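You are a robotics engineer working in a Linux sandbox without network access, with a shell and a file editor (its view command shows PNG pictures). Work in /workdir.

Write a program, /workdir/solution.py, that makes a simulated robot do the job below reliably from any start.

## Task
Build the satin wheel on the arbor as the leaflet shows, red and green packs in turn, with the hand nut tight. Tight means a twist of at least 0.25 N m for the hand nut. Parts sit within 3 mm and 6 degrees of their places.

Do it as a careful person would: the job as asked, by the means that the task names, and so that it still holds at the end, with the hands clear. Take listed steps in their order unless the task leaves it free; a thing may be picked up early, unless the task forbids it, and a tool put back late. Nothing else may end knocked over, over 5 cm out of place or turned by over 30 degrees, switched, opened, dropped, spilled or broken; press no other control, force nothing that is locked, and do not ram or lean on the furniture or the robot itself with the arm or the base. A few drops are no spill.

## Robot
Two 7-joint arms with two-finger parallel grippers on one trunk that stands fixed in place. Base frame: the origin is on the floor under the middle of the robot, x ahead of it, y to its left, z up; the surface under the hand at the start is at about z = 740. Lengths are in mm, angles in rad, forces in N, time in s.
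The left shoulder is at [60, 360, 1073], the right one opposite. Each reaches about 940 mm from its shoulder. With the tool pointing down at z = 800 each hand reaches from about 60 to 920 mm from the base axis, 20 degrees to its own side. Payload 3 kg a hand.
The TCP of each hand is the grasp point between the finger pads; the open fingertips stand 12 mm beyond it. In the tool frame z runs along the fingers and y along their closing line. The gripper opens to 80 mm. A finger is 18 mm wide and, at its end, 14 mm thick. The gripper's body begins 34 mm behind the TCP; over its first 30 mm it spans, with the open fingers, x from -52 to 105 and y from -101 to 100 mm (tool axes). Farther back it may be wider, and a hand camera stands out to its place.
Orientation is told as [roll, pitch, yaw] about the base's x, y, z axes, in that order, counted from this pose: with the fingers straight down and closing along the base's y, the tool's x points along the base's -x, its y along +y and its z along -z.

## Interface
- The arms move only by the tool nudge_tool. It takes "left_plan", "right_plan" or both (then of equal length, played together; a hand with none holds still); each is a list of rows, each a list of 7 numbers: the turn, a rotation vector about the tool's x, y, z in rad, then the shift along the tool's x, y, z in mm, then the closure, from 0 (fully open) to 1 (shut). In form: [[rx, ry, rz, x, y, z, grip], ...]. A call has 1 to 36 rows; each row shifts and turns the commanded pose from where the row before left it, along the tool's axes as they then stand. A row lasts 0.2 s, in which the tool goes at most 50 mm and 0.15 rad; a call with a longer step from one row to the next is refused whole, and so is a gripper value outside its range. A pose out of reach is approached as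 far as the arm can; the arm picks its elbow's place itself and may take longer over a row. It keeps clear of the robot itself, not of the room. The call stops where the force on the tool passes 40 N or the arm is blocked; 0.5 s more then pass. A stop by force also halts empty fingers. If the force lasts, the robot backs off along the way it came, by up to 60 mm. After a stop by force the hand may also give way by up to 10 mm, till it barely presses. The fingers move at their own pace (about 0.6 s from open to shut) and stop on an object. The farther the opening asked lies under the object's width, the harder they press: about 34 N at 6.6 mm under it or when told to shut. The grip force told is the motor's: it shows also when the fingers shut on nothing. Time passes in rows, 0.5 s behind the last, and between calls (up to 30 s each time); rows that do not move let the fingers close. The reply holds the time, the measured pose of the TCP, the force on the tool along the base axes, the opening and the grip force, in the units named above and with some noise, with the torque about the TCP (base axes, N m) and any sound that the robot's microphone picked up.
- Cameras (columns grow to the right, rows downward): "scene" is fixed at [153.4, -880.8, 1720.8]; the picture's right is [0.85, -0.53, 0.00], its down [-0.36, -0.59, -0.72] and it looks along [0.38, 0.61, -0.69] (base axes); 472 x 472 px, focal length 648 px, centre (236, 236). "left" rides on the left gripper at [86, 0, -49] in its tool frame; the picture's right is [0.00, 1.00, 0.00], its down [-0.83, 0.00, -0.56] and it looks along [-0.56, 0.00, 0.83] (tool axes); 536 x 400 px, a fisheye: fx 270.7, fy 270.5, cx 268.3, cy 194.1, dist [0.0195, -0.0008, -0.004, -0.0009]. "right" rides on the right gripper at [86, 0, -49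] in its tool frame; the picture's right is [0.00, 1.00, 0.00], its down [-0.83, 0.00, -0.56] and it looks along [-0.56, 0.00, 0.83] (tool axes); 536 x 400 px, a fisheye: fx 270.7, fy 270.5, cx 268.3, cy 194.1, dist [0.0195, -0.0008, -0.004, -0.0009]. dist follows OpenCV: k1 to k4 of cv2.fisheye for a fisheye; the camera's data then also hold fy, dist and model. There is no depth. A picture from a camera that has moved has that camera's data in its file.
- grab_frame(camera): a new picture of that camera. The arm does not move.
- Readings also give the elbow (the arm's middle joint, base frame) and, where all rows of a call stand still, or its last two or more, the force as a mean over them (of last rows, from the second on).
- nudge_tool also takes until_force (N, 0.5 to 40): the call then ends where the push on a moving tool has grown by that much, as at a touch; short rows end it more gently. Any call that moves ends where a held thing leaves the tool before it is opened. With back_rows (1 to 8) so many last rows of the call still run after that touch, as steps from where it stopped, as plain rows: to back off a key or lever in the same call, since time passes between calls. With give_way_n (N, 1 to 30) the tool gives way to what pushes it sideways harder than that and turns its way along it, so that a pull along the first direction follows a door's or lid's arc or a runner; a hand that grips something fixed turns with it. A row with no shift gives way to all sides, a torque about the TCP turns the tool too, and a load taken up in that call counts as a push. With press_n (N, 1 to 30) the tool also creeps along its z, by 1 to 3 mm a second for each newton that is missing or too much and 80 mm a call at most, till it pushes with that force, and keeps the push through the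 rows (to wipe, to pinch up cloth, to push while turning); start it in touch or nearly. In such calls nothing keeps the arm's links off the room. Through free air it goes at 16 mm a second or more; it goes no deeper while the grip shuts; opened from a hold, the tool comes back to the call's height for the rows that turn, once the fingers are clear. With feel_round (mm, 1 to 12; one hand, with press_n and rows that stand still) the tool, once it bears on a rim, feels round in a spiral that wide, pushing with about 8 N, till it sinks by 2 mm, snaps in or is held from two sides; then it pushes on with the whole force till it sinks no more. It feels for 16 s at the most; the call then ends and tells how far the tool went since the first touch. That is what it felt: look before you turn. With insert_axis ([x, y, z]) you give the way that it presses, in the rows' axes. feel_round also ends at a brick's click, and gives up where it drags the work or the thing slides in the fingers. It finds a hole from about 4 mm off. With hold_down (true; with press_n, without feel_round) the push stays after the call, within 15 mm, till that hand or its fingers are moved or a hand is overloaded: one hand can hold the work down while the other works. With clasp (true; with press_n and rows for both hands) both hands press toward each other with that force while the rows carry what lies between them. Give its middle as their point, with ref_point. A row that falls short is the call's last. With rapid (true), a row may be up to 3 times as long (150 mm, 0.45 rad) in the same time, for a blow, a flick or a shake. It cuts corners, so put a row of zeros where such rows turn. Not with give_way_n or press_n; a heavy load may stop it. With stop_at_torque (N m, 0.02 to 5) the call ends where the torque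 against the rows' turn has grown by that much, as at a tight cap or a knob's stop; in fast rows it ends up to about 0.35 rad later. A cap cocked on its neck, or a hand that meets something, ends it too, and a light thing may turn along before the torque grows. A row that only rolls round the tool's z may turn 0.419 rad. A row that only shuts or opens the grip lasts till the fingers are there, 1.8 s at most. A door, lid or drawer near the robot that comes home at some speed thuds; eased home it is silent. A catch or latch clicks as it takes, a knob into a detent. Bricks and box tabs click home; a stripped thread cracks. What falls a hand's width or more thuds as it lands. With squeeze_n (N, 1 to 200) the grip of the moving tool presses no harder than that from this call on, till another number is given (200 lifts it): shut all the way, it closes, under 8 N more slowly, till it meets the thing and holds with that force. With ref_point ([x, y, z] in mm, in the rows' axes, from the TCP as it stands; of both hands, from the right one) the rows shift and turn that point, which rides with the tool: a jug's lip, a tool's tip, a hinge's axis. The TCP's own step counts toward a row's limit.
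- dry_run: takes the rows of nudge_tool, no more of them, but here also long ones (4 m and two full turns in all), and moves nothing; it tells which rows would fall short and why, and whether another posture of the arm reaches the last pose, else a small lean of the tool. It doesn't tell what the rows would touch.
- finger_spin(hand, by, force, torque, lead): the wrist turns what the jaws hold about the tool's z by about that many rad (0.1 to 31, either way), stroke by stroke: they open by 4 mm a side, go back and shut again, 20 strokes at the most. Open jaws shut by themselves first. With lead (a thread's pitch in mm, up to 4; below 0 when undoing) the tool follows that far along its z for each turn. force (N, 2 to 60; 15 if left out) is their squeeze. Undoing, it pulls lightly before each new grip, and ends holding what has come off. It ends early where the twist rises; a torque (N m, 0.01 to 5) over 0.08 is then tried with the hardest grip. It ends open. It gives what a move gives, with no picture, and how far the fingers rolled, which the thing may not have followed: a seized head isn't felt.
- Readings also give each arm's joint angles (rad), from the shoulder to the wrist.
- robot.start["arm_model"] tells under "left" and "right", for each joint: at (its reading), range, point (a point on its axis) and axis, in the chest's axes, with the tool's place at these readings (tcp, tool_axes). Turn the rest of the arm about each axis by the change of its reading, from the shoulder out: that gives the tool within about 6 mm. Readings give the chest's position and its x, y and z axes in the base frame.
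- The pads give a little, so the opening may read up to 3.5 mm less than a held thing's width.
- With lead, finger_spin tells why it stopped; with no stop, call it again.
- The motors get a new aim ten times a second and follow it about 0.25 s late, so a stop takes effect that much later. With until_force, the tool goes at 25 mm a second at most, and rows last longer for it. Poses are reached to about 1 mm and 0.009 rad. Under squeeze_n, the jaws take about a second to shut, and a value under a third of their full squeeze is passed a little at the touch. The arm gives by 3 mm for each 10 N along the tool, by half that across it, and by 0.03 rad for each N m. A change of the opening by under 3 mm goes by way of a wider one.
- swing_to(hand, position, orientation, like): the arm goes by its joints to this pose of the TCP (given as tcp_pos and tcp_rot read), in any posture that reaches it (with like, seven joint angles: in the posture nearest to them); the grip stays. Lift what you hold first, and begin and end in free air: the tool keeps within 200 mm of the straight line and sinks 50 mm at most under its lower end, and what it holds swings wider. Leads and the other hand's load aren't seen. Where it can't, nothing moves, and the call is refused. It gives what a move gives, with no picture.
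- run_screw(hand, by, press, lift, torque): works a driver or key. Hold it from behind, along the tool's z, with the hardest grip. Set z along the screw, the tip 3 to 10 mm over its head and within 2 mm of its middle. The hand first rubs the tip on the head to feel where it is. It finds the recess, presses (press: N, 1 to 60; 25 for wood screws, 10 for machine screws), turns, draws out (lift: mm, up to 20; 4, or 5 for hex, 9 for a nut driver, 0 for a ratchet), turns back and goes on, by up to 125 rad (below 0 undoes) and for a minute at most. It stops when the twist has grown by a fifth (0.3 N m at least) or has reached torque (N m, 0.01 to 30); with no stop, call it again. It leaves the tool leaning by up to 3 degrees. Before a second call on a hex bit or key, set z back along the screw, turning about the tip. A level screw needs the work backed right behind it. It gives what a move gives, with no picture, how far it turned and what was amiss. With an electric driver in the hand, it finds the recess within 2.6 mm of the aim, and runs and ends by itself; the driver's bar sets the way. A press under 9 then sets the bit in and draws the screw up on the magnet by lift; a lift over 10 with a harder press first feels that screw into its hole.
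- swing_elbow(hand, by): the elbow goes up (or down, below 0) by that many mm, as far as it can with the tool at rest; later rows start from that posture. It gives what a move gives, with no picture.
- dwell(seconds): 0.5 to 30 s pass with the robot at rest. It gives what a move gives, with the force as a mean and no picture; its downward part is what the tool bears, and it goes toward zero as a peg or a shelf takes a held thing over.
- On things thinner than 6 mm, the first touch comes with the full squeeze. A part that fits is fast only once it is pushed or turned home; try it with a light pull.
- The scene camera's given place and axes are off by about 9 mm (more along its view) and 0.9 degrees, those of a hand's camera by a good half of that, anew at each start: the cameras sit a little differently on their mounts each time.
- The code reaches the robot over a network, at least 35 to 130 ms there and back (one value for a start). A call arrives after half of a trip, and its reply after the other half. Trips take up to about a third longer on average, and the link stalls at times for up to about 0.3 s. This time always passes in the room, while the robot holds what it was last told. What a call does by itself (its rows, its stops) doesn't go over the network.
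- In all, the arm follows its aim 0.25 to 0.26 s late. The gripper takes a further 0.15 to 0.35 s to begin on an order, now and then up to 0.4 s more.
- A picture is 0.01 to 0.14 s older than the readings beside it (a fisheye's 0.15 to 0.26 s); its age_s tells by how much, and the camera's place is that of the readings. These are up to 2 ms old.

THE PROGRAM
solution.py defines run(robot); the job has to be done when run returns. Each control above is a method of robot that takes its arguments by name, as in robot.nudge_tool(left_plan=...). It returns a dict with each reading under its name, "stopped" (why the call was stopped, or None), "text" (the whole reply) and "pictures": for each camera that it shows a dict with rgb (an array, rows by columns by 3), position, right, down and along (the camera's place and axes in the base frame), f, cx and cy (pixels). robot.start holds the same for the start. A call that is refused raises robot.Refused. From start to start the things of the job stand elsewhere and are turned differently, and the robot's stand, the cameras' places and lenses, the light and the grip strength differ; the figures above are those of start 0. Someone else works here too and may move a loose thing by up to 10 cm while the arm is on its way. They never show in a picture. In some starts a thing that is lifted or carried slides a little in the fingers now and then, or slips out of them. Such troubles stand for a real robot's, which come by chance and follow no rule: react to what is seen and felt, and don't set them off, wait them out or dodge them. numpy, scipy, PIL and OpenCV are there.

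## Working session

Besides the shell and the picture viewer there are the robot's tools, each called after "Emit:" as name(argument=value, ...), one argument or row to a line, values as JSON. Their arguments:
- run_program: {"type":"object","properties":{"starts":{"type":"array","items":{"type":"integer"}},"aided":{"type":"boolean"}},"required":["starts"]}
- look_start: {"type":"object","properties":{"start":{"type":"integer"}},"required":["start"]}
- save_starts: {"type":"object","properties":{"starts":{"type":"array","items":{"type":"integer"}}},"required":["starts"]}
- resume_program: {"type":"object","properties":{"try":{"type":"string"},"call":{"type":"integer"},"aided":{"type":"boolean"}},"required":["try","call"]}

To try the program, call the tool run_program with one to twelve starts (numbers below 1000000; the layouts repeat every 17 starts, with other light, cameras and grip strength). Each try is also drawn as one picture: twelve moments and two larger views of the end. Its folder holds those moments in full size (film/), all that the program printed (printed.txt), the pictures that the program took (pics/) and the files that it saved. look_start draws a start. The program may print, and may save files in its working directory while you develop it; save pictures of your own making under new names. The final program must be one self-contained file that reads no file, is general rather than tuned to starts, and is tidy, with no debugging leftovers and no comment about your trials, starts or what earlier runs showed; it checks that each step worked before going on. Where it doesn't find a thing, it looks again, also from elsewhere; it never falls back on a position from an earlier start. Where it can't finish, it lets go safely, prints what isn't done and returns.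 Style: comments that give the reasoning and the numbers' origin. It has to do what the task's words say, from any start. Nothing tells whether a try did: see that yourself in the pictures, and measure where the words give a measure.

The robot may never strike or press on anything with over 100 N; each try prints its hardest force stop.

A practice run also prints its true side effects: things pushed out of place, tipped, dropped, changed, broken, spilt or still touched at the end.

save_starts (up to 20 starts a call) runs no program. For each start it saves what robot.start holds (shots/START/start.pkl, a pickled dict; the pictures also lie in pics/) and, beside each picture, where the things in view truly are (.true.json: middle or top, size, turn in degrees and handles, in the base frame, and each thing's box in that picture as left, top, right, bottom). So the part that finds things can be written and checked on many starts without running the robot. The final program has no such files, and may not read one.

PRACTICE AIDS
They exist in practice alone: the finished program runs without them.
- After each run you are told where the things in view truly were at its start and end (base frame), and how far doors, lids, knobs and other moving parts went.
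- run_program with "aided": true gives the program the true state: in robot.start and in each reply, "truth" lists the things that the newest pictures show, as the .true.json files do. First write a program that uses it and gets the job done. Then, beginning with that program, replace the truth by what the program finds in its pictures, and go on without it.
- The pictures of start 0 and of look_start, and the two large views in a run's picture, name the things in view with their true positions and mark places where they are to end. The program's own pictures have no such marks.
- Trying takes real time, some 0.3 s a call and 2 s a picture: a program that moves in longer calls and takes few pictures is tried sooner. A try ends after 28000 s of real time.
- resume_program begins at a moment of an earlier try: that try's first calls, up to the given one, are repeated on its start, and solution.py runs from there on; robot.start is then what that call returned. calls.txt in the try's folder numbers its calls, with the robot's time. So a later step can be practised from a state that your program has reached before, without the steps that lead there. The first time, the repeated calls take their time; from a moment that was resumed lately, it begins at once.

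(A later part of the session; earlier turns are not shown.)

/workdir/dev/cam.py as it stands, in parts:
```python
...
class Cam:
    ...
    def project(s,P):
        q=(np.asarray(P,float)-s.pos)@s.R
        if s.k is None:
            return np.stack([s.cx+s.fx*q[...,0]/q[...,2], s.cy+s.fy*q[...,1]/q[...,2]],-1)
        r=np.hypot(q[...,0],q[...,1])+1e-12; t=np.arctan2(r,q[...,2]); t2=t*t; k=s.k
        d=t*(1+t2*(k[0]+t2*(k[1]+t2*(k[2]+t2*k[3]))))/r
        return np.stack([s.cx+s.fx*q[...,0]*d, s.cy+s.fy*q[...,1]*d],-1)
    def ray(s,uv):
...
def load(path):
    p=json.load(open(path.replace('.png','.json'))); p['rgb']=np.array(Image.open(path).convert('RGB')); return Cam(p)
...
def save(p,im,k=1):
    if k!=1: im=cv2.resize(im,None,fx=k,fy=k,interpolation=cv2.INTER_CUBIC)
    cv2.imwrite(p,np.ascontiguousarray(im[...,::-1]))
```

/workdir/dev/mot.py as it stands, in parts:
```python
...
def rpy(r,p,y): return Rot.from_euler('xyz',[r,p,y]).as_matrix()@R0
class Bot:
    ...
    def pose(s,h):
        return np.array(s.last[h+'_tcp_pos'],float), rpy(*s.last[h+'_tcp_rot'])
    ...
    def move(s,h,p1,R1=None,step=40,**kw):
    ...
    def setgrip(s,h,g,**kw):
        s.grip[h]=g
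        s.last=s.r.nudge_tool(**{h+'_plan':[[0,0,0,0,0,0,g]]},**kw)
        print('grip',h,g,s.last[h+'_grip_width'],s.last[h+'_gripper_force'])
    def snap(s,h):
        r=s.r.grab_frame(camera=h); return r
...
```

View /workdir/viz/a.png

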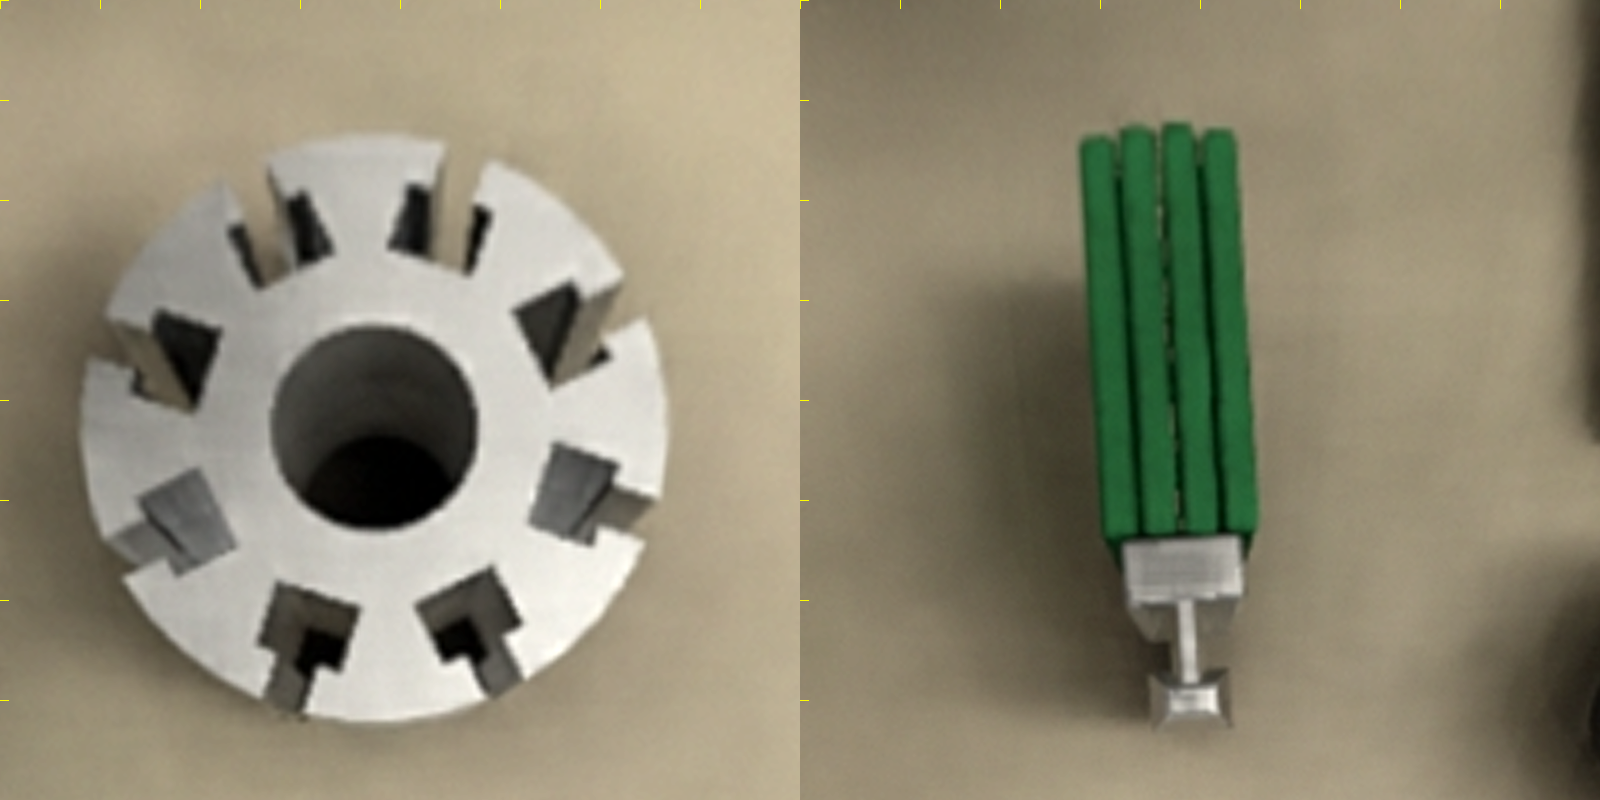

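```bash
cd /workdir; cat dev/mot.py > solution.py; cat >> solution.py <<'E'
def look(b,h,target,dist,yaw,pitch,roll=0,elev=0.0):
    R=Rot.from_euler('z',yaw,degrees=True).as_matrix()@rpy(math.radians(roll),math.radians(pitch),0)
    e=math.radians(34.3-elev)
    d=R@np.array([-math.sin(e),0,math.cos(e)])
    c=np.array(target)-d*dist
    p1=c-R@np.array([86,0,-49.])
    p,Rc=b.pose(h)
    if np.linalg.norm(p-p1)>60 and min(p[2],p1[2])<930:
        b.move(h,[p[0],p[1],max(p[2],930)])
        b.move(h,[p1[0],p1[1],max(p1[2],930)],R)
    b.move(h,p1,R)
    b.snap(h)
def run(robot):
    b=Bot(robot)
    b.move('left',[450,450,1100])
    A=[650,-20,760]
    for yaw,pitch,roll,dist,el in [(0,0,0,260,10),(0,25,0,240,0),(60,0,0,250,20),(120,0,0,250,20),(170,10,0,250,20),(120,15,15,250,10),(60,15,-15,250,10),(0,0,0,330,25),(-50,10,0,250,15),(-90,10,0,260,20),(-30,10,20,260,10)]:
        look(b,'right',A,dist,yaw,pitch,roll,el)
    # hub close
    for yaw in (0,60,120):
        look(b,'right',[741,-214,780],75,yaw,15,0,19)
    look(b,'right',[741,-214,780],60,30,30,0,4)
    # pack close
    look(b,'right',[475,-254,779],55,8,15,0,19)
    look(b,'right',[475,-254,779],55,98,15,0,19)
    b.move('right',[700,-351,930],rpy(0,0,0))
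    look(b,'right',[747,-351,760],125,-35,-20,0,22)
    look(b,'right',[747,-351,760],125,55,-20,0,22)
    look(b,'right',[555,-255,760],135,-40,-20,0,22)
    look(b,'right',[555,-255,766],70,0,15,0,19)
    look(b,'right',[510,-103,752],80,0,15,0,19)
    # arbor from the side
    look(b,'right',[650,-20,830],150,0,-35,0,5)
    look(b,'right',[650,-20,870],125,45,-40,0,10)
    look(b,'right',[650,-20,870],125,0,-40,0,10)
    # the left gripper seen by the right camera
    b.move('right',[550,-300,1000],rpy(0,0,0))
    b.move('left',[600,150,1020],rpy(0,0,0))
    look(b,'right',[560,150,1060],290,90,-55,0,0)
    b.move('left',[600,150,1020],rpy(0,0,-math.pi/2)); b.snap('right')
    b.move('left',[600,100,1040],rpy(0,0,-math.pi/4)); b.snap('right')
    b.setgrip('left',0.7); b.snap('left'); b.snap('right')
    b.move('left',[600,60,1040],rpy(0,0,0)); b.snap('right')
    b.move('left',[600,60,1040],rpy(0,0,-math.pi/2)); b.snap('right')
    b.setgrip('left',1.0); b.snap('left'); b.snap('right')
    b.move('left',[600,150,1020],rpy(0,0,0))
    b.move('right',[500,-400,1100],rpy(0,0,0))
    for yaw,pitch,roll,dist,el in [(0,0,0,260,10),(0,25,0,240,0),(-60,0,0,250,20),(-120,0,0,250,20),(-170,10,0,250,20),(-120,15,15,250,10),(-60,15,-15,250,10),(0,0,0,330,25),(50,10,0,250,15),(90,10,0,260,20),(30,10,20,260,10)]:
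        look(b,'left',A,dist,yaw,pitch,roll,el)
    look(b,'left',[709,137,750],90,-30,15,0,19)
    b.move('left',[600,250,1020],rpy(0,0,0))
E
```

```text
(no output)
```

Emit:
run_program(
  starts=[0],
)

```text
start 0: the program ran to its end; ended at 160 s after 121 calls; force stops 0; side effects: none; picture: runs/004_start0/film.png
truly, at the start (base frame, mm): wheel flange middle [788.0, 371.0, 745.0], turned 77.0 degrees; wheel flange middle [709.0, 137.0, 745.0], turned 99.0 degrees; slotted hub middle [741.0, -214.0, 760.0], turned -109.0 degrees; red fleece pack middle [789.0, 256.0, 760.0], turned 108.0 degrees; red fleece pack middle [473.0, 138.0, 760.0], turned 17.0 degrees; red fleece pack middle [550.0, 36.0, 760.0], turned 14.0 degrees; red fleece pack middle [810.0, 12.0, 760.0], turned 94.0 degrees; green fleece pack middle [712.0, -128.0, 760.0], turned -38.0 degrees; green fleece pack middle [475.0, -254.0, 760.0], turned 98.0 degrees; green fleece pack middle [585.0, -177.0, 760.0], turned 3.0 degrees; green fleece pack middle [747.0, -351.0, 760.0], turned -125.0 degrees; brass collar middle [510.0, -103.0, 746.0], turned -57.0 degrees; hand nut middle [555.0, -255.0, 753.0], turned 89.0 degrees; pack rack middle [635.0, 290.0, 748.0], turned -90.0 degrees; pack rack middle [635.0, -330.0, 748.0], turned -90.0 degrees
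truly, at the end (base frame, mm): wheel flange middle [788.0, 371.0, 745.0], turned 77.0 degrees; wheel flange middle [709.0, 137.0, 745.0], turned 99.0 degrees; slotted hub middle [741.0, -214.0, 760.0], turned -109.0 degrees; red fleece pack middle [789.0, 256.0, 760.0], turned 108.0 degrees; red fleece pack middle [473.0, 138.0, 760.0], turned 17.0 degrees; red fleece pack middle [550.0, 36.0, 760.0], turned 14.0 degrees; red fleece pack middle [810.0, 12.0, 760.0], turned 94.0 degrees; green fleece pack middle [711.0, -128.0, 760.0], turned -38.0 degrees; green fleece pack middle [475.0, -254.0, 760.0], turned 98.0 degrees; green fleece pack middle [585.0, -177.0, 760.0], turned 3.0 degrees; green fleece pack middle [747.0, -351.0, 760.0], turned -125.0 degrees; brass collar middle [510.0, -103.0, 746.0], turned -57.0 degrees; hand nut middle [555.0, -255.0, 753.0], turned 89.0 degrees; pack rack middle [635.0, 290.0, 748.0], turned -90.0 degrees; pack rack middle [638.0, -330.0, 748.0], turned -91.0 degrees
 0.  0.6] [ 0.11  0.11 -0.  ] None F [-0.8, 0.4, -0.7] t 103.5 []
move right [ 560.   -50.5 1105.9] err [-0.4   0.31  2.02] [-0.17 -0.07 -0.08] None F [-0.1, -0.6, 0.6] t 107.0 []
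move left [ 600.  150. 1020.] err [-0.5  1.  -0.6] [ 0.11  0.17 -0.18] None F [-0.8, -0.2, -1.1] t 110.5 []
move left [ 600.  100. 1040.] err [ 0.4 -0.7 -0.1] [ 0.04 -0.36  0.08] None F [0.0, 0.4, -0.4] t 112.5 []
grip left 0.7 23.4 0.1
move left [ 600.   60. 1040.] err [-0.4  2.5 -0.2] [-0.57 -0.52 -0.  ] None F [-3.1, 6.3, 0.4] t 116.2 []
move left [ 600.   60. 1040.] err [ 0.2 -1.3  0.1] [ 0.4   0.4  -0.01] None F [0.6, -0.8, 0.2] t 119.7 []
grip left 1.0 0.0 26.6
move left [ 600.  150. 1020.] err [ 0.2 -1.1  0.7] [-0.23  0.11  0.  ] None F [0.2, -0.6, 1.0] t 124.5 []
move right [ 500. -400. 1100.] err [ 0.1 -0.7 -0.4] [ 0.06 -0.29  0.29] None F [-0.7, 0.1, -0.4] t 128.0 []
move left [629. -20. 948.] err [-0.81 -0.3  -1.66] [ 0.    0.29 -0.23] None F [-0.3, -0.4, -0.3] t 129.6 []
move left [668.4 -20.  916.1] err [0.95 0.7  0.71] [ 0.   -0.19  0.17] None F [-0.1, -0.6, -0.2] t 131.1 []
move left [662.1 -41.  953.3] err [-0.43  0.6  -0.35] [0.09 0.19 0.07] None F [-0.4, -0.2, 0.4] t 133.7 []
move left [637.9 -41.  953.3] err [ 0.03 -0.5  -0.15] [ 0.01 -0.21  0.02] None F [-0.6, -0.8, 0.2] t 136.2 []
move left [593.4 -30.  946.1] err [-0.03  0.37  0.39] [ 0.28  0.02 -0.18] None F [0.1, -0.8, -0.5] t 138.5 []
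move left [595.7 -21.5 931.2] err [ 0.29 -0.64 -0.44] [-0.35  0.06  0.16] None F [-0.2, -0.8, 0.1] t 140.8 []
move left [704.3 -21.5 931.2] err [-14.09  -0.14   0.26] [-0.08 -3.94 -8.08] None F [0.5, 0.2, 0.0] t 143.7 []
move left [ 682.7  -20.  1036.7] err [0.03 0.3  0.24] [ 0.06 -0.23  0.23] None F [-0.5, -0.2, 0.8] t 146.4 []
move left [673.    7.4 943.5] err [-0.1  -0.41  0.08] [0.12 0.27 0.03] None F [0.4, 0.5, 0.8] t 148.6 []
move left [650.   36.7 956.1] err [ 0.7   0.31 -0.48] [ 0.2  -0.   -0.27] None F [1.1, 0.4, -0.8] t 150.5 []
move left [690.8 -70.7 937.6] err [-11.1   27.28   4.51] [-2.73 -4.57 15.35] None F [0.7, 0.3, -0.4] t 152.9 []
move left [679.7 -43.4 942.1] err [0.  0.1 0.3] [ 0.04 -0.04  0.11] None F [0.4, 0.1, 0.7] t 153.7 []
move left [769.5 102.  930. ] err [-31.05 -45.34   3.5 ] [ 4.94 -2.13 22.68] None F [-0.8, -0.3, -0.3] t 156.2 []
move left [769.5 102.  770.4] err [-10.95 -11.14  43.39] [ 1.17 -0.13  6.09] None F [0.0, -0.3, 1.1] t 157.5 []
move left [ 600.  250. 1020.] err [-1.7 -1.  -0.7] [ 0.06 -0.4   0.23] None F [0.7, 0.5, -0.8] t 160.3 []
```

```bash
cd /workdir; ls runs; ls runs/004*/pics/*.png | xargs -n1 basename | tr '\n' ' '
```

```text
002_start1
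003_start0
004_start0
000_left.png 000_right.png 000_scene.png 003_right.png 006_right.png 008_right.png 011_right.png 013_right.png 015_right.png 018_right.png 020_right.png 022_right.png 025_right.png 027_right.png 032_right.png 037_right.png 042_right.png 047_right.png 052_right.png 057_right.png 063_right.png 065_right.png 070_right.png 075_right.png 080_right.png 085_right.png 087_right.png 090_right.png 095_right.png 097_right.png 099_right.png 102_left.png 103_right.png 105_right.png 107_right.png 110_left.png 111_right.png 116_left.png 118_left.png 120_left.png 123_left.png 125_left.png 127_left.png 130_left.png 132_left.png 134_left.png 136_left.png 139_left.png 143_left.png 
```

```bash
cd /workdir; awk '{print}' runs/004_start0/printed.txt | python3 -c "
import sys,re
for l in sys.stdin:
    m=re.search(r'err \[(.*?)\]',l)
    if m and max(abs(float(x)) for x in m.group(1).split())>3: print(l.strip())
"; cat > dev/t2.py <<'E'
import sys; sys.path.insert(0,'dev')
from cam import *
run=sys.argv[1]; names=sys.argv[4:]; n=int(sys.argv[2]); k=float(sys.argv[3])
import glob
ims=[]
for x in names:
    f=glob.glob(f'runs/{run}*/pics/{x}*.png')[0]
    im=load(f).rgb.copy()
    if im.shape[0]!=400: im=cv2.resize(im,(536,400))
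    im=np.clip(im*1.25,0,255).astype(np.uint8)
    cv2.putText(im,x,(3,15),0,0.5,(255,255,0)); ims.append(im)
while len(ims)%n: ims.append(ims[0]*0)
save('viz/a.png',np.vstack([np.hstack(ims[i:i+n]) for i in range(0,len(ims),n)]),k)
E
python3 dev/t2.py 004 3 1.15 047 052 063 065 070 075 080 087 090 095 097 105
```

```text
move right [ 811. -214.  930.] err [-14.79  10.3    0.8 ] [ 1.42 -0.93 -2.55] None F [0.0, 0.2, -0.2] t 30.3 []
move right [ 811.  -214.   785.4] err [-10.79   5.2   85.39] [ 0.66 -0.8  -1.26] None F [0.4, -1.4, -0.6] t 31.7 []
move right [ 800.2 -208.8  930. ] err [ -1.8  -0.6 -20.3] [-0.06 -0.11 -0.1 ] None F [0.5, -0.1, 1.2] t 32.7 []
move right [ 776.  -153.4  785.4] err [-0.4  -0.02  5.29] [ 0.34 -0.07 -0.16] None F [0.7, -0.9, 9.0] t 36.5 []
move right [ 775.6 -153.4  930. ] err [-0.5  0.7 -3.8] [-0.16 -0.16  0.12] None F [-0.2, 0.0, -0.5] t 38.0 []
move right [ 784.  -189.2  930. ] err [-24.21   9.87  -1.2 ] [ 4.84 -1.41 26.48] None F [1.1, 0.7, -0.7] t 47.4 []
move right [ 784.  -189.2  754.6] err [-25.01   7.47 162.64] [ 4.41 -1.39 24.47] None F [0.3, -0.3, 0.0] t 48.5 []
move left [704.3 -21.5 931.2] err [-14.09  -0.14   0.26] [-0.08 -3.94 -8.08] None F [0.5, 0.2, 0.0] t 143.7 []
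move left [690.8 -70.7 937.6] err [-11.1   27.28   4.51] [-2.73 -4.57 15.35] None F [0.7, 0.3, -0.4] t 152.9 []
move left [769.5 102.  930. ] err [-31.05 -45.34   3.5 ] [ 4.94 -2.13 22.68] None F [-0.8, -0.3, -0.3] t 156.2 []
move left [769.5 102.  770.4] err [-10.95 -11.14  43.39] [ 1.17 -0.13  6.09] None F [0.0, -0.3, 1.1] t 157.5 []
```

View /workdir/viz/a.png

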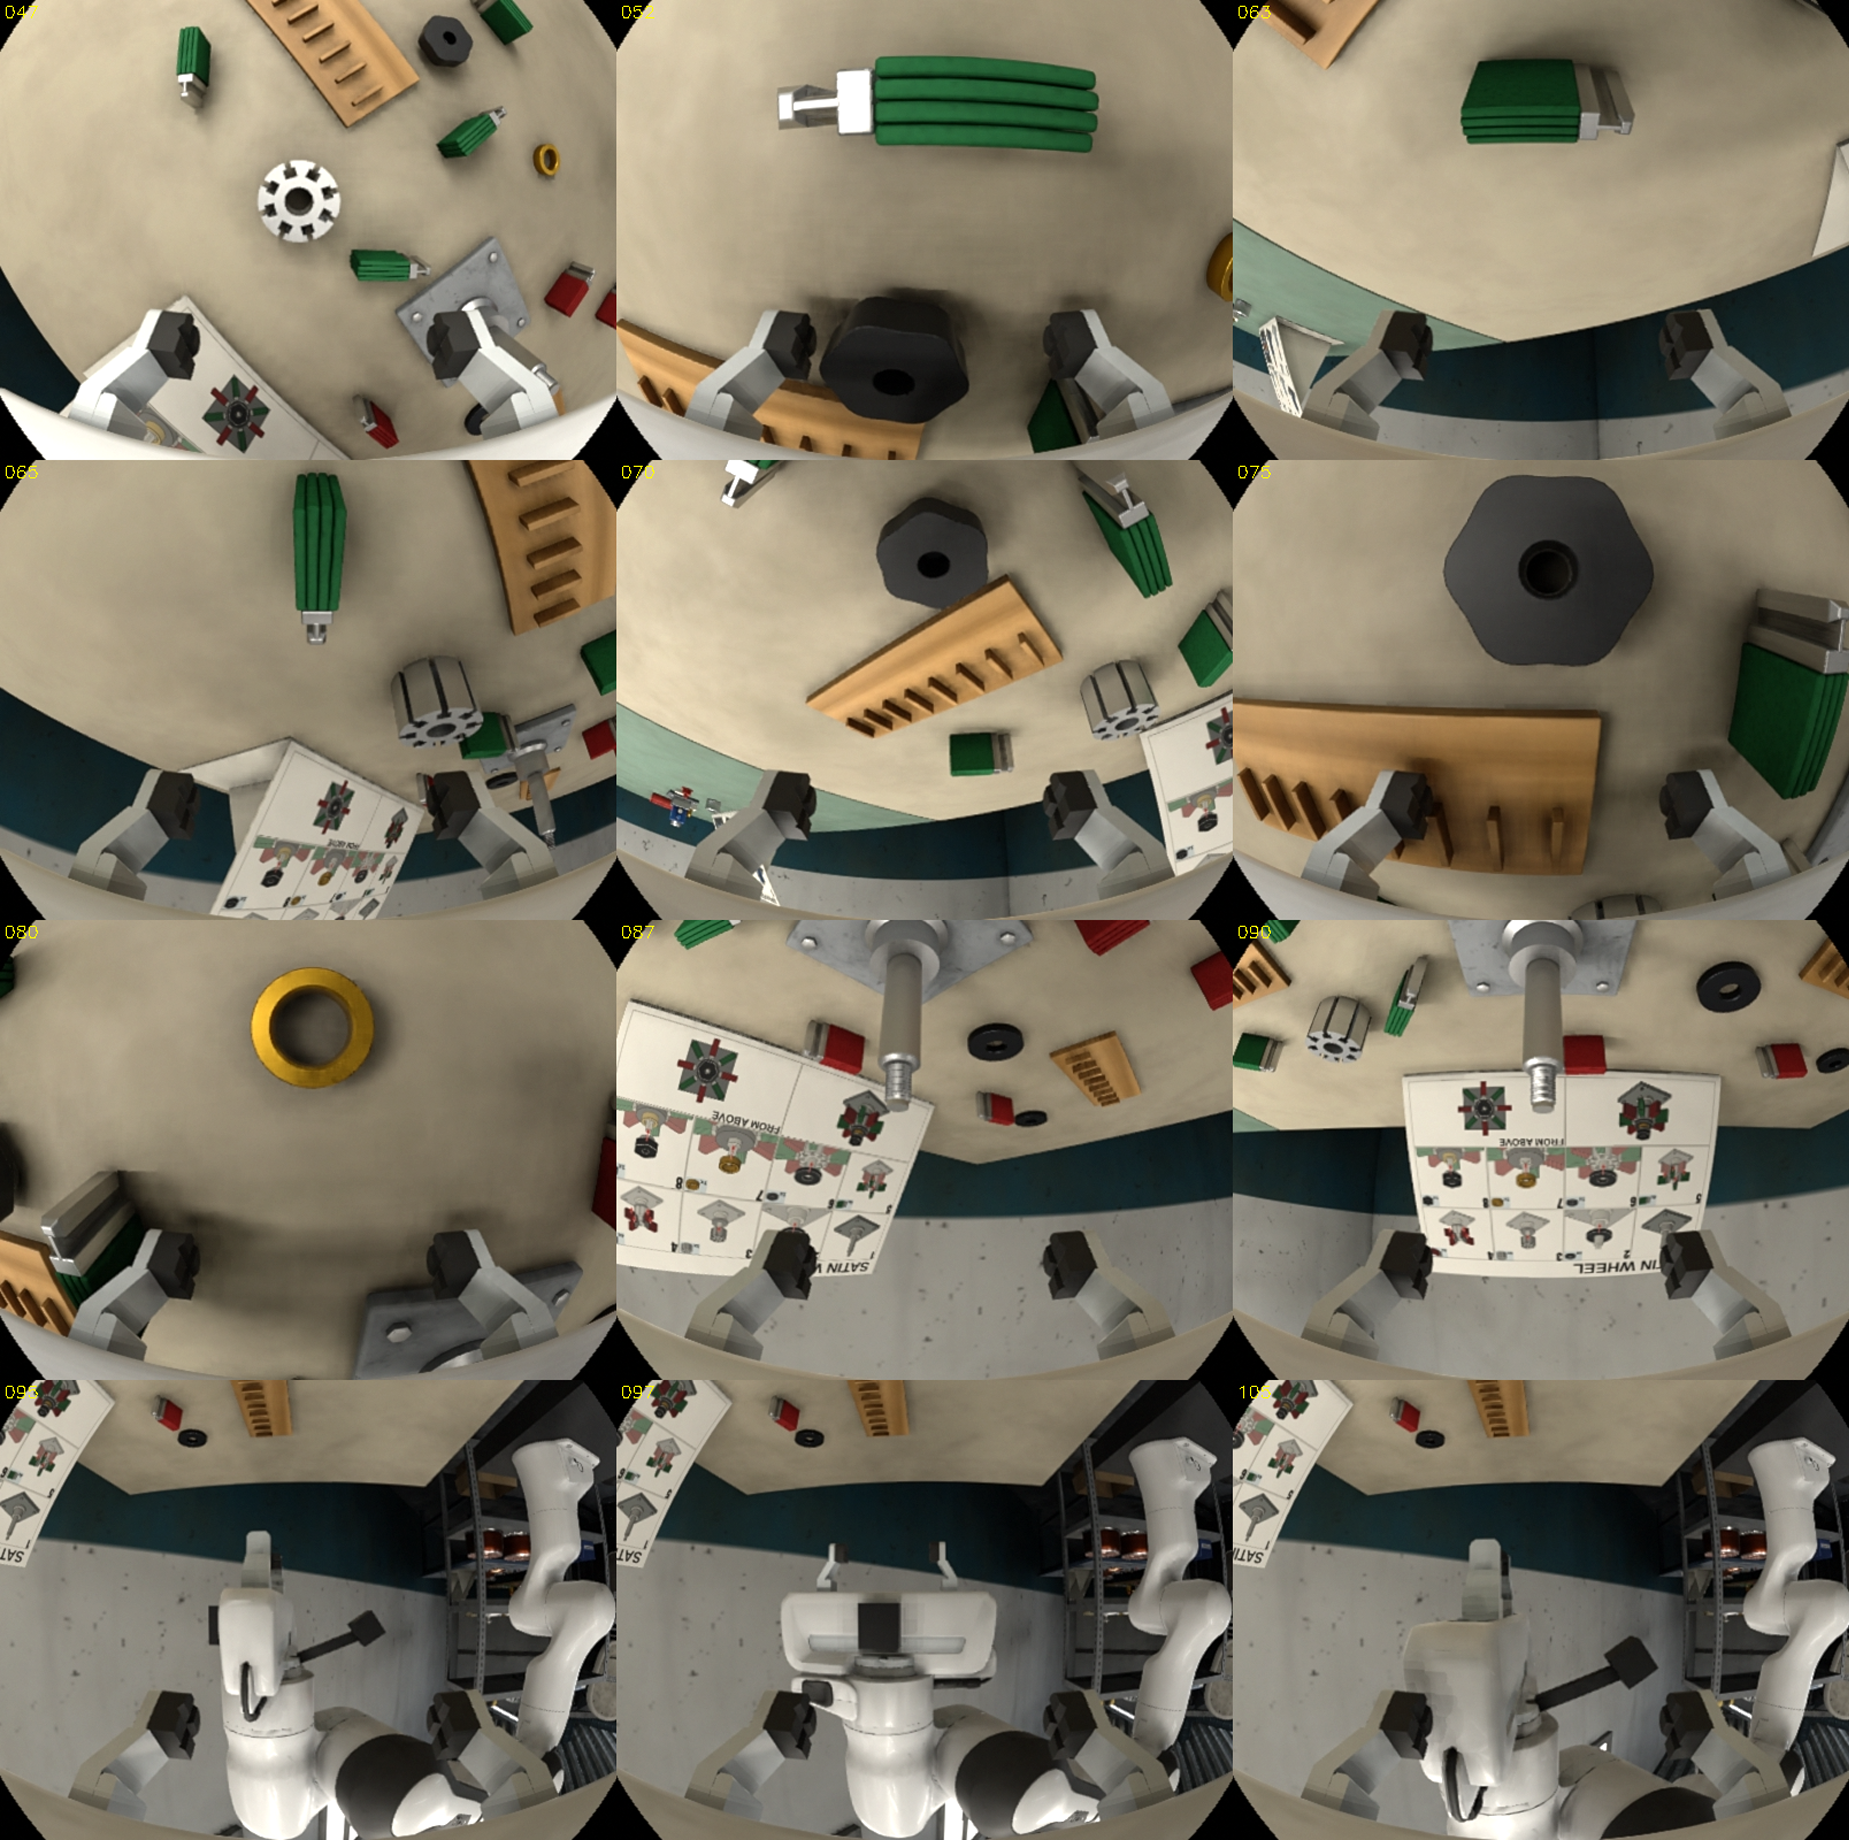

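```bash
cd /workdir; cat > dev/ba.py <<'E'
import sys; sys.path.insert(0,'dev')
from cam import *
import glob, copy
from scipy.spatial.transform import Rotation as Rot
from scipy.optimize import least_squares
def corr(c,x):
    d=copy.copy(c); d.pos=c.pos+c.R@x[:3]; d.R=c.R@Rot.from_rotvec(x[3:6]).as_matrix()
    if len(x)>6:
        d.fx=c.fx*(1+x[6]); d.fy=c.fy*(1+x[6]); d.cx=c.cx+x[7]; d.cy=c.cy+x[8]; d.k=c.k+np.array([x[9],0,0,0])
    return d
def feats(c):
    g=cv2.cvtColor(c.rgb,cv2.COLOR_RGB2GRAY); g=cv2.createCLAHE(2.0,(4,4)).apply(g)
    m=np.ones_like(g)*255; m[255:,:220]=0; m[255:,330:]=0; m[360:]=0
    kp,de=cv2.SIFT_create(contrastThreshold=0.02,enable_precise_upscale=True).detectAndCompute(g,m)
    de=np.sqrt(de/de.sum(1,keepdims=True))
    return np.array([k.pt for k in kp]),de.astype(np.float32),np.array([k.size for k in kp])
def run(files):
    cams=[load(f) for f in files]; F=[feats(c) for c in cams]; pairs=[]
    for i in range(len(cams)):
        for j in range(i):
            if np.linalg.norm(cams[i].pos-cams[j].pos)<25: continue
            m=cv2.BFMatcher().knnMatch(F[i][1],F[j][1],k=2)
            m=[a for a,b in m if a.distance<0.75*b.distance and F[i][2][a.queryIdx]<8 and F[j][2][a.trainIdx]<8]
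            if len(m)>3: pairs.append((i,j,F[i][0][[a.queryIdx for a in m]],F[j][0][[a.trainIdx for a in m]]))
    def res(x,pairs):
        cs=[corr(c,x) for c in cams]; out=[]
        for i,j,a,b in pairs:
            ra=cs[i].ray(a); rb=cs[j].ray(b); t=cs[i].pos-cs[j].pos; t=t/np.linalg.norm(t)
            e=np.einsum('ij,ij->i',np.cross(ra,rb),np.tile(t,(len(a),1)))
            w=np.sqrt((np.cross(ra,t)**2).sum(1)+(np.cross(rb,t)**2).sum(1))
            out.append(270*e/w)
        return np.concatenate(out)
    x=np.zeros(6)
    for s in (5,2,1,0.4):
        x=least_squares(res,x,args=(pairs,),loss='cauchy',f_scale=s,x_scale=[1,1,1,.003,.003,.003]).x
    r=res(x,pairs); print(len(r),(abs(r)<1).sum(),'mad',np.median(abs(r[abs(r)<1.5])),x.round(4))
    x2=least_squares(res,np.r_[x,0,0,0,0],args=(pairs,),loss='cauchy',f_scale=0.4,x_scale=[1,1,1,.003,.003,.003,.003,1,1,.003]).x
    r=res(x2,pairs); print(len(r),(abs(r)<1).sum(),'mad',np.median(abs(r[abs(r)<1.5])),x2.round(4))
    return x,x2
if __name__=='__main__':
    np.set_printoptions(suppress=True,linewidth=200)
    out={}
    fs=[f for f in sorted(glob.glob('runs/004_start0/pics/*_right.png')) if int(f.split('/')[-1][:3])<=90]
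    out['right']=run(fs)
    fs=[f for f in sorted(glob.glob('runs/004_start0/pics/*_left.png')) if int(f.split('/')[-1][:3]) not in (102,110)]+sorted(glob.glob('runs/003_start0/pics/*_left.png'))
    out['left']=run(fs)
    pickle.dump(out,open('dev/cal0.pkl','wb'))
E
time python3 dev/ba.py
```

```text
9226 4936 mad 0.37535843824349496 [-0.6066  2.6514  2.4968 -0.0026 -0.0078  0.0019]
9226 4976 mad 0.37047285558689264 [-0.2344  2.5911  1.7426 -0.0004  0.0049  0.0019  0.0016  3.6383 -0.6545  0.0002]
12691 6328 mad 0.4663774933851958 [-3.7924  7.1031  6.2134 -0.0032  0.006   0.0078]
12691 6318 mad 0.4483308871471387 [-3.8745  7.7297  5.5396 -0.0028 -0.0103  0.0067 -0.     -4.4062  0.2396  0.0013]
real	0m56.305s
user	1m6.463s
sys	0m0.694s
```

```bash
cd /workdir; cat dev/mot.py > solution.py; cat >> solution.py <<'E'
def run(robot):
    b=Bot(robot); h='right'
    def show(tag,r):
        print(tag,r['clock'],r[h+'_tcp_pos'],r[h+'_tcp_rot'],r[h+'_joint angles'],r[h+'_wrist_force'],r[h+'_moment'])
    b.move(h,[700,-214,900],rpy(0,0,0))
    for i in range(3):
        r=b.snap(h); p=r['pictures'][h]; print(p['position'],p['along'],p['right'],p['age_s'])
        b.last=robot.dwell(seconds=0.5); show('dwell',b.last)
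    print(b.last['text'])
    for i in range(4):
        b.last=robot.nudge_tool(right_plan=[[0]*7]); show('zero',b.last)
    for i in range(4):
        b.last=robot.nudge_tool(right_plan=[[0,0,0,0.5,0,0,0]]); show('x+.5',b.last)
    for i in range(4):
        b.move(h,[700,-214,900],rpy(0,0,0))
    for i in range(3):
        b.last=robot.nudge_tool(right_plan=[[0,0,0,0,0,10,0]]*2); show('down20',b.last)
        b.last=robot.nudge_tool(right_plan=[[0,0,0,0,0,-10,0]]*2+[[0]*7]*3); show('up20+still',b.last)
    for i in range(3):
        b.last=robot.nudge_tool(right_plan=[[0,0,0,0,0,10,0]]*2,until_force=5); show('down20 uf',b.last)
        b.last=robot.nudge_tool(right_plan=[[0,0,0,0,0,-10,0]]*2); show('up20',b.last)
    r=robot.dry_run(right_plan=[[0,0,0,-200,0,0,0]]); print(r)
    r=robot.dry_run(right_plan=[[0,0,3.0,0,0,0,0]]); print(r)
    r=robot.dry_run(right_plan=[[0,0,0,20,0,0,0]]); print(r)
    import os,time
    print(os.getcwd(),os.cpu_count())
    t=time.time(); a=np.random.rand(2000,2000); np.sin(a).sum(); a@a; print(time.time()-t)
E
```

```text
(no output)
```

Emit:
run_program(
  starts=[0],
  aided=true,
)

```text
start 0: the program ran to its end; ended at 30 s after 34 calls; force stops 0; side effects: none; picture: runs/005_start0/film.png
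truly, at the start (base frame, mm): wheel flange middle [788.0, 371.0, 745.0], turned 77.0 degrees; wheel flange middle [709.0, 137.0, 745.0], turned 99.0 degrees; slotted hub middle [741.0, -214.0, 760.0], turned -109.0 degrees; red fleece pack middle [789.0, 256.0, 760.0], turned 108.0 degrees; red fleece pack middle [473.0, 138.0, 760.0], turned 17.0 degrees; red fleece pack middle [550.0, 36.0, 760.0], turned 14.0 degrees; red fleece pack middle [810.0, 12.0, 760.0], turned 94.0 degrees; green fleece pack middle [712.0, -128.0, 760.0], turned -38.0 degrees; green fleece pack middle [475.0, -254.0, 760.0], turned 98.0 degrees; green fleece pack middle [585.0, -177.0, 760.0], turned 3.0 degrees; green fleece pack middle [747.0, -351.0, 760.0], turned -125.0 degrees; brass collar middle [510.0, -103.0, 746.0], turned -57.0 degrees; hand nut middle [555.0, -255.0, 753.0], turned 89.0 degrees; pack rack middle [635.0, 290.0, 748.0], turned -90.0 degrees; pack rack middle [635.0, -330.0, 748.0], turned -90.0 degrees
truly, at the end (base frame, mm): wheel flange middle [788.0, 371.0, 745.0], turned 77.0 degrees; wheel flange middle [709.0, 137.0, 745.0], turned 99.0 degrees; slotted hub middle [741.0, -214.0, 760.0], turned -109.0 degrees; red fleece pack middle [789.0, 256.0, 760.0], turned 108.0 degrees; red fleece pack middle [473.0, 138.0, 760.0], turned 17.0 degrees; red fleece pack middle [550.0, 36.0, 760.0], turned 14.0 degrees; red fleece pack middle [810.0, 12.0, 760.0], turned 94.0 degrees; green fleece pack middle [712.0, -128.0, 760.0], turned -38.0 degrees; green fleece pack middle [475.0, -254.0, 760.0], turned 98.0 degrees; green fleece pack middle [585.0, -177.0, 760.0], turned 3.0 degrees; green fleece pack middle [747.0, -351.0, 760.0], turned -125.0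 degrees; brass collar middle [510.0, -103.0, 746.0], turned -57.0 degrees; hand nut middle [555.0, -255.0, 753.0], turned 89.0 degrees; pack rack middle [635.0, -330.0, 748.0], turned -90.0 degrees; pack rack middle [635.0, 290.0, 748.0], turned -90.0 degrees; leaflet middle [967.0, 7.0, 873.0], turned -90.0 degrees
': 0, 'foot_top_z': [740.0, 1005.0]}], 'pictures': {}}
{'stopped': None, 'text': 'every row is in reach', 'every row is in reach': '', 'truth': [{'name': 'wheel flange', 'centre': [788.0, 371.0, 745.0], 'size': [58.0, 58.0, 10.0], 'yaw': 77.0, 'tilt': 0, 'foot_top_z': [740.0, 750.0]}, {'name': 'wheel flange', 'centre': [709.0, 137.0, 745.0], 'size': [58.0, 58.0, 10.0], 'yaw': 99.0, 'tilt': 0, 'foot_top_z': [740.0, 750.0]}, {'name': 'slotted hub', 'centre': [741.0, -214.0, 760.0], 'size': [58.0, 58.0, 40.0], 'yaw': -109.0, 'tilt': 0, 'foot_top_z': [740.0, 780.0]}, {'name': 'red fleece pack', 'centre': [789.0, 256.0, 760.0], 'size': [60.0, 16.0, 39.0], 'yaw': 108.0, 'tilt': 0, 'foot_top_z': [740.0, 779.0]}, {'name': 'red fleece pack', 'centre': [473.0, 138.0, 760.0], 'size': [60.0, 16.0, 39.0], 'yaw': 17.0, 'tilt': 0, 'foot_top_z': [740.0, 779.0]}, {'name': 'red fleece pack', 'centre': [550.0, 36.0, 760.0], 'size': [60.0, 16.0, 39.0], 'yaw': 14.0, 'tilt': 0, 'foot_top_z': [740.0, 779.0]}, {'name': 'red fleece pack', 'centre': [810.0, 12.0, 760.0], 'size': [60.0, 16.0, 39.0], 'yaw': 94.0, 'tilt': 0, 'foot_top_z': [740.0, 779.0]}, {'name': 'green fleece pack', 'centre': [712.0, -128.0, 760.0], 'size': [60.0, 16.0, 39.0], 'yaw': -38.0, 'tilt': 0, 'foot_top_z': [740.0, 779.0]}, {'name': 'green fleece pack', 'centre': [475.0, -254.0, 760.0], 'size': [60.0, 16.0, 39.0], 'yaw': 98.0, 'tilt': 0, 'foot_top_z': [740.0, 779.0]}, {'name': 'green fleece pack', 'centre': [585.0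, -177.0, 760.0], 'size': [60.0, 16.0, 39.0], 'yaw': 3.0, 'tilt': 0, 'foot_top_z': [740.0, 779.0]}, {'name': 'green fleece pack', 'centre': [747.0, -351.0, 760.0], 'size': [60.0, 16.0, 39.0], 'yaw': -125.0, 'tilt': 0, 'foot_top_z': [740.0, 779.0]}, {'name': 'brass collar', 'centre': [510.0, -103.0, 746.0], 'size': [32.0, 32.0, 12.0], 'yaw': -57.0, 'tilt': 0, 'foot_top_z': [740.0, 752.0]}, {'name': 'hand nut', 'centre': [555.0, -255.0, 753.0], 'size': [48.0, 42.0, 26.0], 'yaw': 89.0, 'tilt': 0, 'foot_top_z': [740.0, 766.0]}, {'name': 'pack rack', 'centre': [635.0, -330.0, 748.0], 'size': [184.0, 80.0, 17.0], 'yaw': -90.0, 'tilt': 0, 'foot_top_z': [740.0, 757.0]}, {'name': 'pack rack', 'centre': [635.0, 290.0, 748.0], 'size': [184.0, 80.0, 17.0], 'yaw': -90.0, 'tilt': 0, 'foot_top_z': [740.0, 757.0]}, {'name': 'leaflet', 'centre': [967.0, 7.0, 873.0], 'size': [420.0, 193.0, 265.0], 'yaw': -90.0, 'tilt': 0, 'foot_top_z': [740.0, 1005.0]}], 'pictures': {}}
/workdir/runs/005_start0 2
0.42264604568481445
```

```bash
cd /workdir; cut -c1-500 runs/005*/printed.txt | head -32
```

```text
move right [ 700. -214.  900.] err [-0.3 -0.4  0.2] [0. 0. 0.] None F [0.6, -0.3, 0.8] t 2.0 []
[ 613.5 -214.   949.2] [ 5.626e-01 -4.000e-04 -8.267e-01] [-1.e-04  1.e+00 -5.e-04] 0.153
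dwell 3.1 [699.4, -214.0, 899.5] [0.0, 0.0, 0.0] [0.147, 0.524, 0.086, 1.791, -0.059, 0.829, 0.26] [0.7, 0.0, 0.2] [-0.02, 0.01, 0.0]
[ 613.3 -214.2  949. ] [ 5.638e-01 -1.000e-04 -8.259e-01] [-1.e-04  1.e+00 -2.e-04] 0.172
dwell 4.3 [699.4, -214.0, 899.5] [0.0, 0.0, 0.0] [0.147, 0.525, 0.086, 1.791, -0.059, 0.829, 0.26] [-0.3, -0.5, 1.2] [-0.04, -0.03, -0.02]
[ 613.3 -214.2  948.9] [ 5.637e-01 -1.000e-04 -8.260e-01] [-1.e-04  1.e+00 -2.e-04] 0.181
dwell 5.4 [699.4, -214.0, 899.5] [0.0, 0.0, 0.0] [0.147, 0.525, 0.086, 1.791, -0.059, 0.829, 0.26] [-0.1, 0.1, 0.8] [-0.01, -0.03, -0.02]
clock: 5.4
left_tcp_pos: [598.7, 224.4, 1072.2]
left_tcp_rot: [0.0, 0.0, 0.0]
left_wrist_force: [-0.5, 0.9, 0.7]
left_mean force: [0.05, -0.17, -0.23]
left_moment: [0.0, -0.03, -0.03]
left_grip_width: 80.0
left_gripper_force: 0.0
left_joint angles: [0.159, 0.024, 0.089, 2.037, -0.002, 1.08, 0.248]
left_elbow: [146.4, 338.9, 1389.6]
right_tcp_pos: [699.4, -214.0, 899.5]
right_tcp_rot: [0.0, 0.0, 0.0]
right_wrist_force: [-0.1, 0.1, 0.8]
right_mean force: [0.05, -0.05, 0.06]
right_moment: [-0.01, -0.03, -0.02]
right_grip_width: 80.0
right_gripper_force: 0.1
right_joint angles: [0.147, 0.525, 0.086, 1.791, -0.059, 0.829, 0.26]
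right_elbow: [286.5, -318.3, 1302.4]
chest position: [-0.2, -0.0, 1073.1]
chest axes: [[1.0, 0.0, 0.0], [0.0, 1.0, 0.0], [0.0, 0.0, 1.0]]
zero 6.2 [699.4, -214.0, 899.5] [0.0, 0.0, 0.0] [0.147, 0.525, 0.086, 1.791, -0.059, 0.829, 0.26] [0.5, 0.7, -0.2] [-0.05, 0.0, -0.02]
zero 6.9 [699.4, -214.1, 899.5] [0.0, 0.0, 0.0] [0.147, 0.525, 0.086, 1.791, -0.059, 0.829, 0.26] [0.0, -0.7, -0.7] [0.01, 0.01, 0.0]
zero 7.7 [699.4, -214.1, 899.5] [0.0, 0.0, 0.0] [0.147, 0.525, 0.086, 1.791, -0.059, 0.829, 0.26] [-0.5, -1.1, -0.3] [0.0, -0.01, 0.01]
zero 8.5 [699.4, -214.0, 899.5] [0.0, 0.0, 0.0] [0.147, 0.525, 0.086, 1.791, -0.059, 0.829, 0.26] [0.1, -0.1, -1.3] [-0.02, -0.01, 0.0]
```

```bash
cd /workdir; cut -c1-330 runs/005*/printed.txt | sed -n 33,56p
```

```text
x+.5 9.2 [699.4, -214.1, 899.5] [0.0, 0.0, 0.0] [0.147, 0.525, 0.086, 1.791, -0.059, 0.829, 0.26] [0.7, 0.7, -0.5] [0.0, 0.01, 0.02]
x+.5 10.0 [699.4, -214.1, 899.5] [0.0, 0.0, 0.0] [0.147, 0.525, 0.086, 1.791, -0.059, 0.829, 0.26] [1.1, -0.5, 0.5] [0.01, 0.01, 0.06]
x+.5 10.8 [699.4, -214.0, 899.5] [0.0, 0.0, 0.0] [0.147, 0.525, 0.086, 1.791, -0.059, 0.829, 0.26] [-0.1, 0.1, 0.7] [0.02, -0.01, 0.03]
x+.5 11.5 [698.0, -214.4, 900.2] [0.0, 0.0, 0.0] [0.147, 0.52, 0.087, 1.798, -0.058, 0.827, 0.26] [0.2, -1.0, 0.2] [-0.01, 0.03, -0.01]
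move right [ 700. -214.  900.] err [ 0.1  0.8 -0.3] [0. 0. 0.] None F [0.7, -0.2, -0.1] t 12.3 []
move right [ 700. -214.  900.] err [ 0.  -0.5  0. ] [0. 0. 0.] None F [-0.2, 0.0, -0.2] t 13.2 []
move right [ 700. -214.  900.] err [ 0.  -0.5  0. ] [0. 0. 0.] None F [-0.1, 0.7, -0.6] t 14.0 []
move right [ 700. -214.  900.] err [ 0.2  0.3 -0.3] [0. 0. 0.] None F [-0.3, -0.5, -0.5] t 14.7 []
down20 15.7 [700.5, -213.9, 880.1] [0.0, 0.0, 0.0] [0.148, 0.56, 0.084, 1.789, -0.063, 0.796, 0.264] [-1.0, 0.5, 0.1] [-0.02, -0.01, -0.01]
up20+still 17.3 [700.3, -214.0, 900.6] [0.0, 0.0, 0.0] [0.147, 0.525, 0.086, 1.787, -0.058, 0.833, 0.26] [-0.4, 0.5, -1.1] [0.0, 0.0, 0.01]
down20 18.2 [700.5, -213.8, 880.5] [0.0, 0.0, 0.0] [0.148, 0.559, 0.082, 1.789, -0.061, 0.796, 0.262] [-0.1, -0.2, 0.2] [0.01, -0.03, -0.03]
up20+still 19.8 [700.2, -213.4, 900.1] [0.0, 0.0, 0.0] [0.148, 0.527, 0.086, 1.785, -0.058, 0.831, 0.262] [0.0, 0.2, 0.3] [0.02, 0.01, 0.01]
down20 20.7 [699.8, -212.8, 879.9] [0.0, 0.0, 0.0] [0.152, 0.559, 0.082, 1.791, -0.061, 0.794, 0.264] [0.1, -0.3, 0.4] [-0.04, -0.02, 0.02]
up20+still 22.3 [700.0, -213.0, 899.9] [0.0, 0.0, 0.0] [0.15, 0.525, 0.086, 1.787, -0.058, 0.831, 0.262] [0.4, -0.3, -0.8] [0.02, -0.04, -0.03]
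down20 uf 23.8 [700.1, -213.6, 880.1] [0.0, 0.0, 0.0] [0.15, 0.559, 0.082, 1.791, -0.061, 0.794, 0.264] [0.2, -0.6, 0.1] [-0.01, 0.0, 0.0]
up20 24.8 [699.9, -213.6, 900.4] [0.0, 0.0, 0.0] [0.148, 0.525, 0.084, 1.789, -0.058, 0.831, 0.26] [1.0, -0.5, -0.6] [0.0, -0.02, 0.01]
down20 uf 26.1 [699.5, -213.4, 880.3] [0.0, 0.0, 0.0] [0.152, 0.557, 0.082, 1.792, -0.061, 0.794, 0.264] [0.0, -0.8, -1.5] [0.0, 0.03, 0.01]
up20 27.1 [699.5, -213.6, 900.4] [0.0, 0.0, 0.0] [0.15, 0.524, 0.084, 1.789, -0.056, 0.831, 0.26] [0.3, -1.1, -0.3] [0.01, 0.03, -0.02]
down20 uf 28.5 [699.9, -213.4, 879.8] [0.0, 0.0, 0.0] [0.152, 0.559, 0.08, 1.792, -0.059, 0.794, 0.262] [-0.1, 0.3, 0.6] [0.02, -0.02, -0.01]
up20 29.4 [699.8, -213.4, 900.6] [0.0, 0.0, 0.0] [0.15, 0.524, 0.084, 1.789, -0.056, 0.831, 0.26] [0.1, 0.1, -0.3] [-0.02, 0.03, 0.04]
{'stopped': None, 'text': 'right hand would fall short: row 1 (row 1: the arm is stretched; short by 47.0 mm and 0.0 rad; no clear posture reaches the last pose from here)', 'right hand would fall short': 'row 1 (row 1: the arm is stretched; short by 47.0 mm and 0.0 rad; no clear posture reaches the last pose from here)', 'truth
{'stopped': None, 'text': 'right hand would fall short: row 1 (row 1: joint 7 at its end (1 is at the shoulder); short by 1.0 mm and 0.489 rad; another posture of the arm reaches the last pose)', 'right hand would fall short': 'row 1 (row 1: joint 7 at its end (1 is at the shoulder); short by 1.0 mm and 0.489 rad; another postur
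{'stopped': None, 'text': 'every row is in reach', 'every row is in reach': '', 'truth': [{'name': 'wheel flange', 'centre': [788.0, 371.0, 745.0], 'size': [58.0, 58.0, 10.0], 'yaw': 77.0, 'tilt': 0, 'foot_top_z': [740.0, 750.0]}, {'name': 'wheel flange', 'centre': [709.0, 137.0, 745.0], 'size': [58.0, 58.0, 10.0], 'yaw': 99.0, 
/workdir/runs/005_start0 2
```

```bash
cd /workdir; cat >> dev/cam.py <<'E'
def plane(c,o,u,v,ur,vr,res,grid=10,gain=1.3):
    us=np.arange(ur[0],ur[1],res); vs=np.arange(vr[1],vr[0],-res)
    V,U=np.meshgrid(vs,us,indexing='ij'); P=np.array(o,float)+U[...,None]*np.array(u,float)+V[...,None]*np.array(v,float)
    uv=c.project(P).astype(np.float32); im=cv2.remap(c.rgb,uv[...,0],uv[...,1],cv2.INTER_CUBIC)
    im=np.clip(im*gain,0,255).astype(np.uint8); ov=im.copy()
    for a in range(int(np.ceil(ur[0]/grid))*grid,int(ur[1]),grid):
        x=int(round((a-ur[0])/res)); cv2.line(ov,(x,0),(x,im.shape[0]),(0,255,255))
    for a in range(int(np.ceil(vr[0]/grid))*grid,int(vr[1]),grid):
        y=int(round((vr[1]-a)/res)); cv2.line(ov,(0,y),(im.shape[1],y),(0,255,255))
    im=cv2.addWeighted(im,0.8,ov,0.2,0)
    k=grid if grid/res>35 else 2*grid
    for a in range(int(np.ceil(ur[0]/k))*k,int(ur[1]),k): cv2.putText(im,str(a),(int((a-ur[0])/res)-8,12),0,0.4,(255,255,0))
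    for a in range(int(np.ceil(vr[0]/k))*k,int(vr[1]),k): cv2.putText(im,str(a),(0,int((vr[1]-a)/res)+4),0,0.4,(255,255,0))
    return im
E
cat > dev/t3.py <<'E'
import sys; sys.path.insert(0,'dev')
from ba import *
cal=pickle.load(open('dev/cal0.pkl','rb'))
def L(n): 
    f=glob.glob(f'runs/004_start0/pics/{n}*.png')[0]; return corr(load(f),cal['right' if 'right' in f else 'left'][0])
a=plane(L('095'),[600,150,1020],[-1,0,0],[0,0,1],(-110,130),(-30,240),0.3)
b=plane(L('097'),[600,150,1020],[-1,0,0],[0,0,1],(-120,120),(-30,240),0.3)
save('viz/a.png',np.hstack([a,b]))
ims=[]
for n in ('085','087','090'):
    c=L(n); A=np.array([650,-20,0.]); d=A-c.pos; d[2]=0; d/=np.linalg.norm(d); u=np.array([d[1],-d[0],0])
    ims.append(plane(c,A,u,[0,0,1],(-35,35),(740,890),0.15,5))
save('viz/b.png',np.hstack(ims))
E
python3 dev/t3.py; grep -n "move left" runs/004_start0/printed.txt | head -4
```

```text
1:move left [ 450.  450. 1100.] err [ 0.1  0.4 -0.6] [-0.17 -0.11 -0.11] None F [-1.1, -0.5, -0.6] t 2.0 []
51:move left [ 600.  150. 1020.] err [1.5 0.  0.6] [ 0.11  0.11 -0.  ] None F [-0.8, 0.4, -0.7] t 103.5 []
53:move left [ 600.  150. 1020.] err [-0.5  1.  -0.6] [ 0.11  0.17 -0.18] None F [-0.8, -0.2, -1.1] t 110.5 []
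54:move left [ 600.  100. 1040.] err [ 0.4 -0.7 -0.1] [ 0.04 -0.36  0.08] None F [0.0, 0.4, -0.4] t 112.5 []
```

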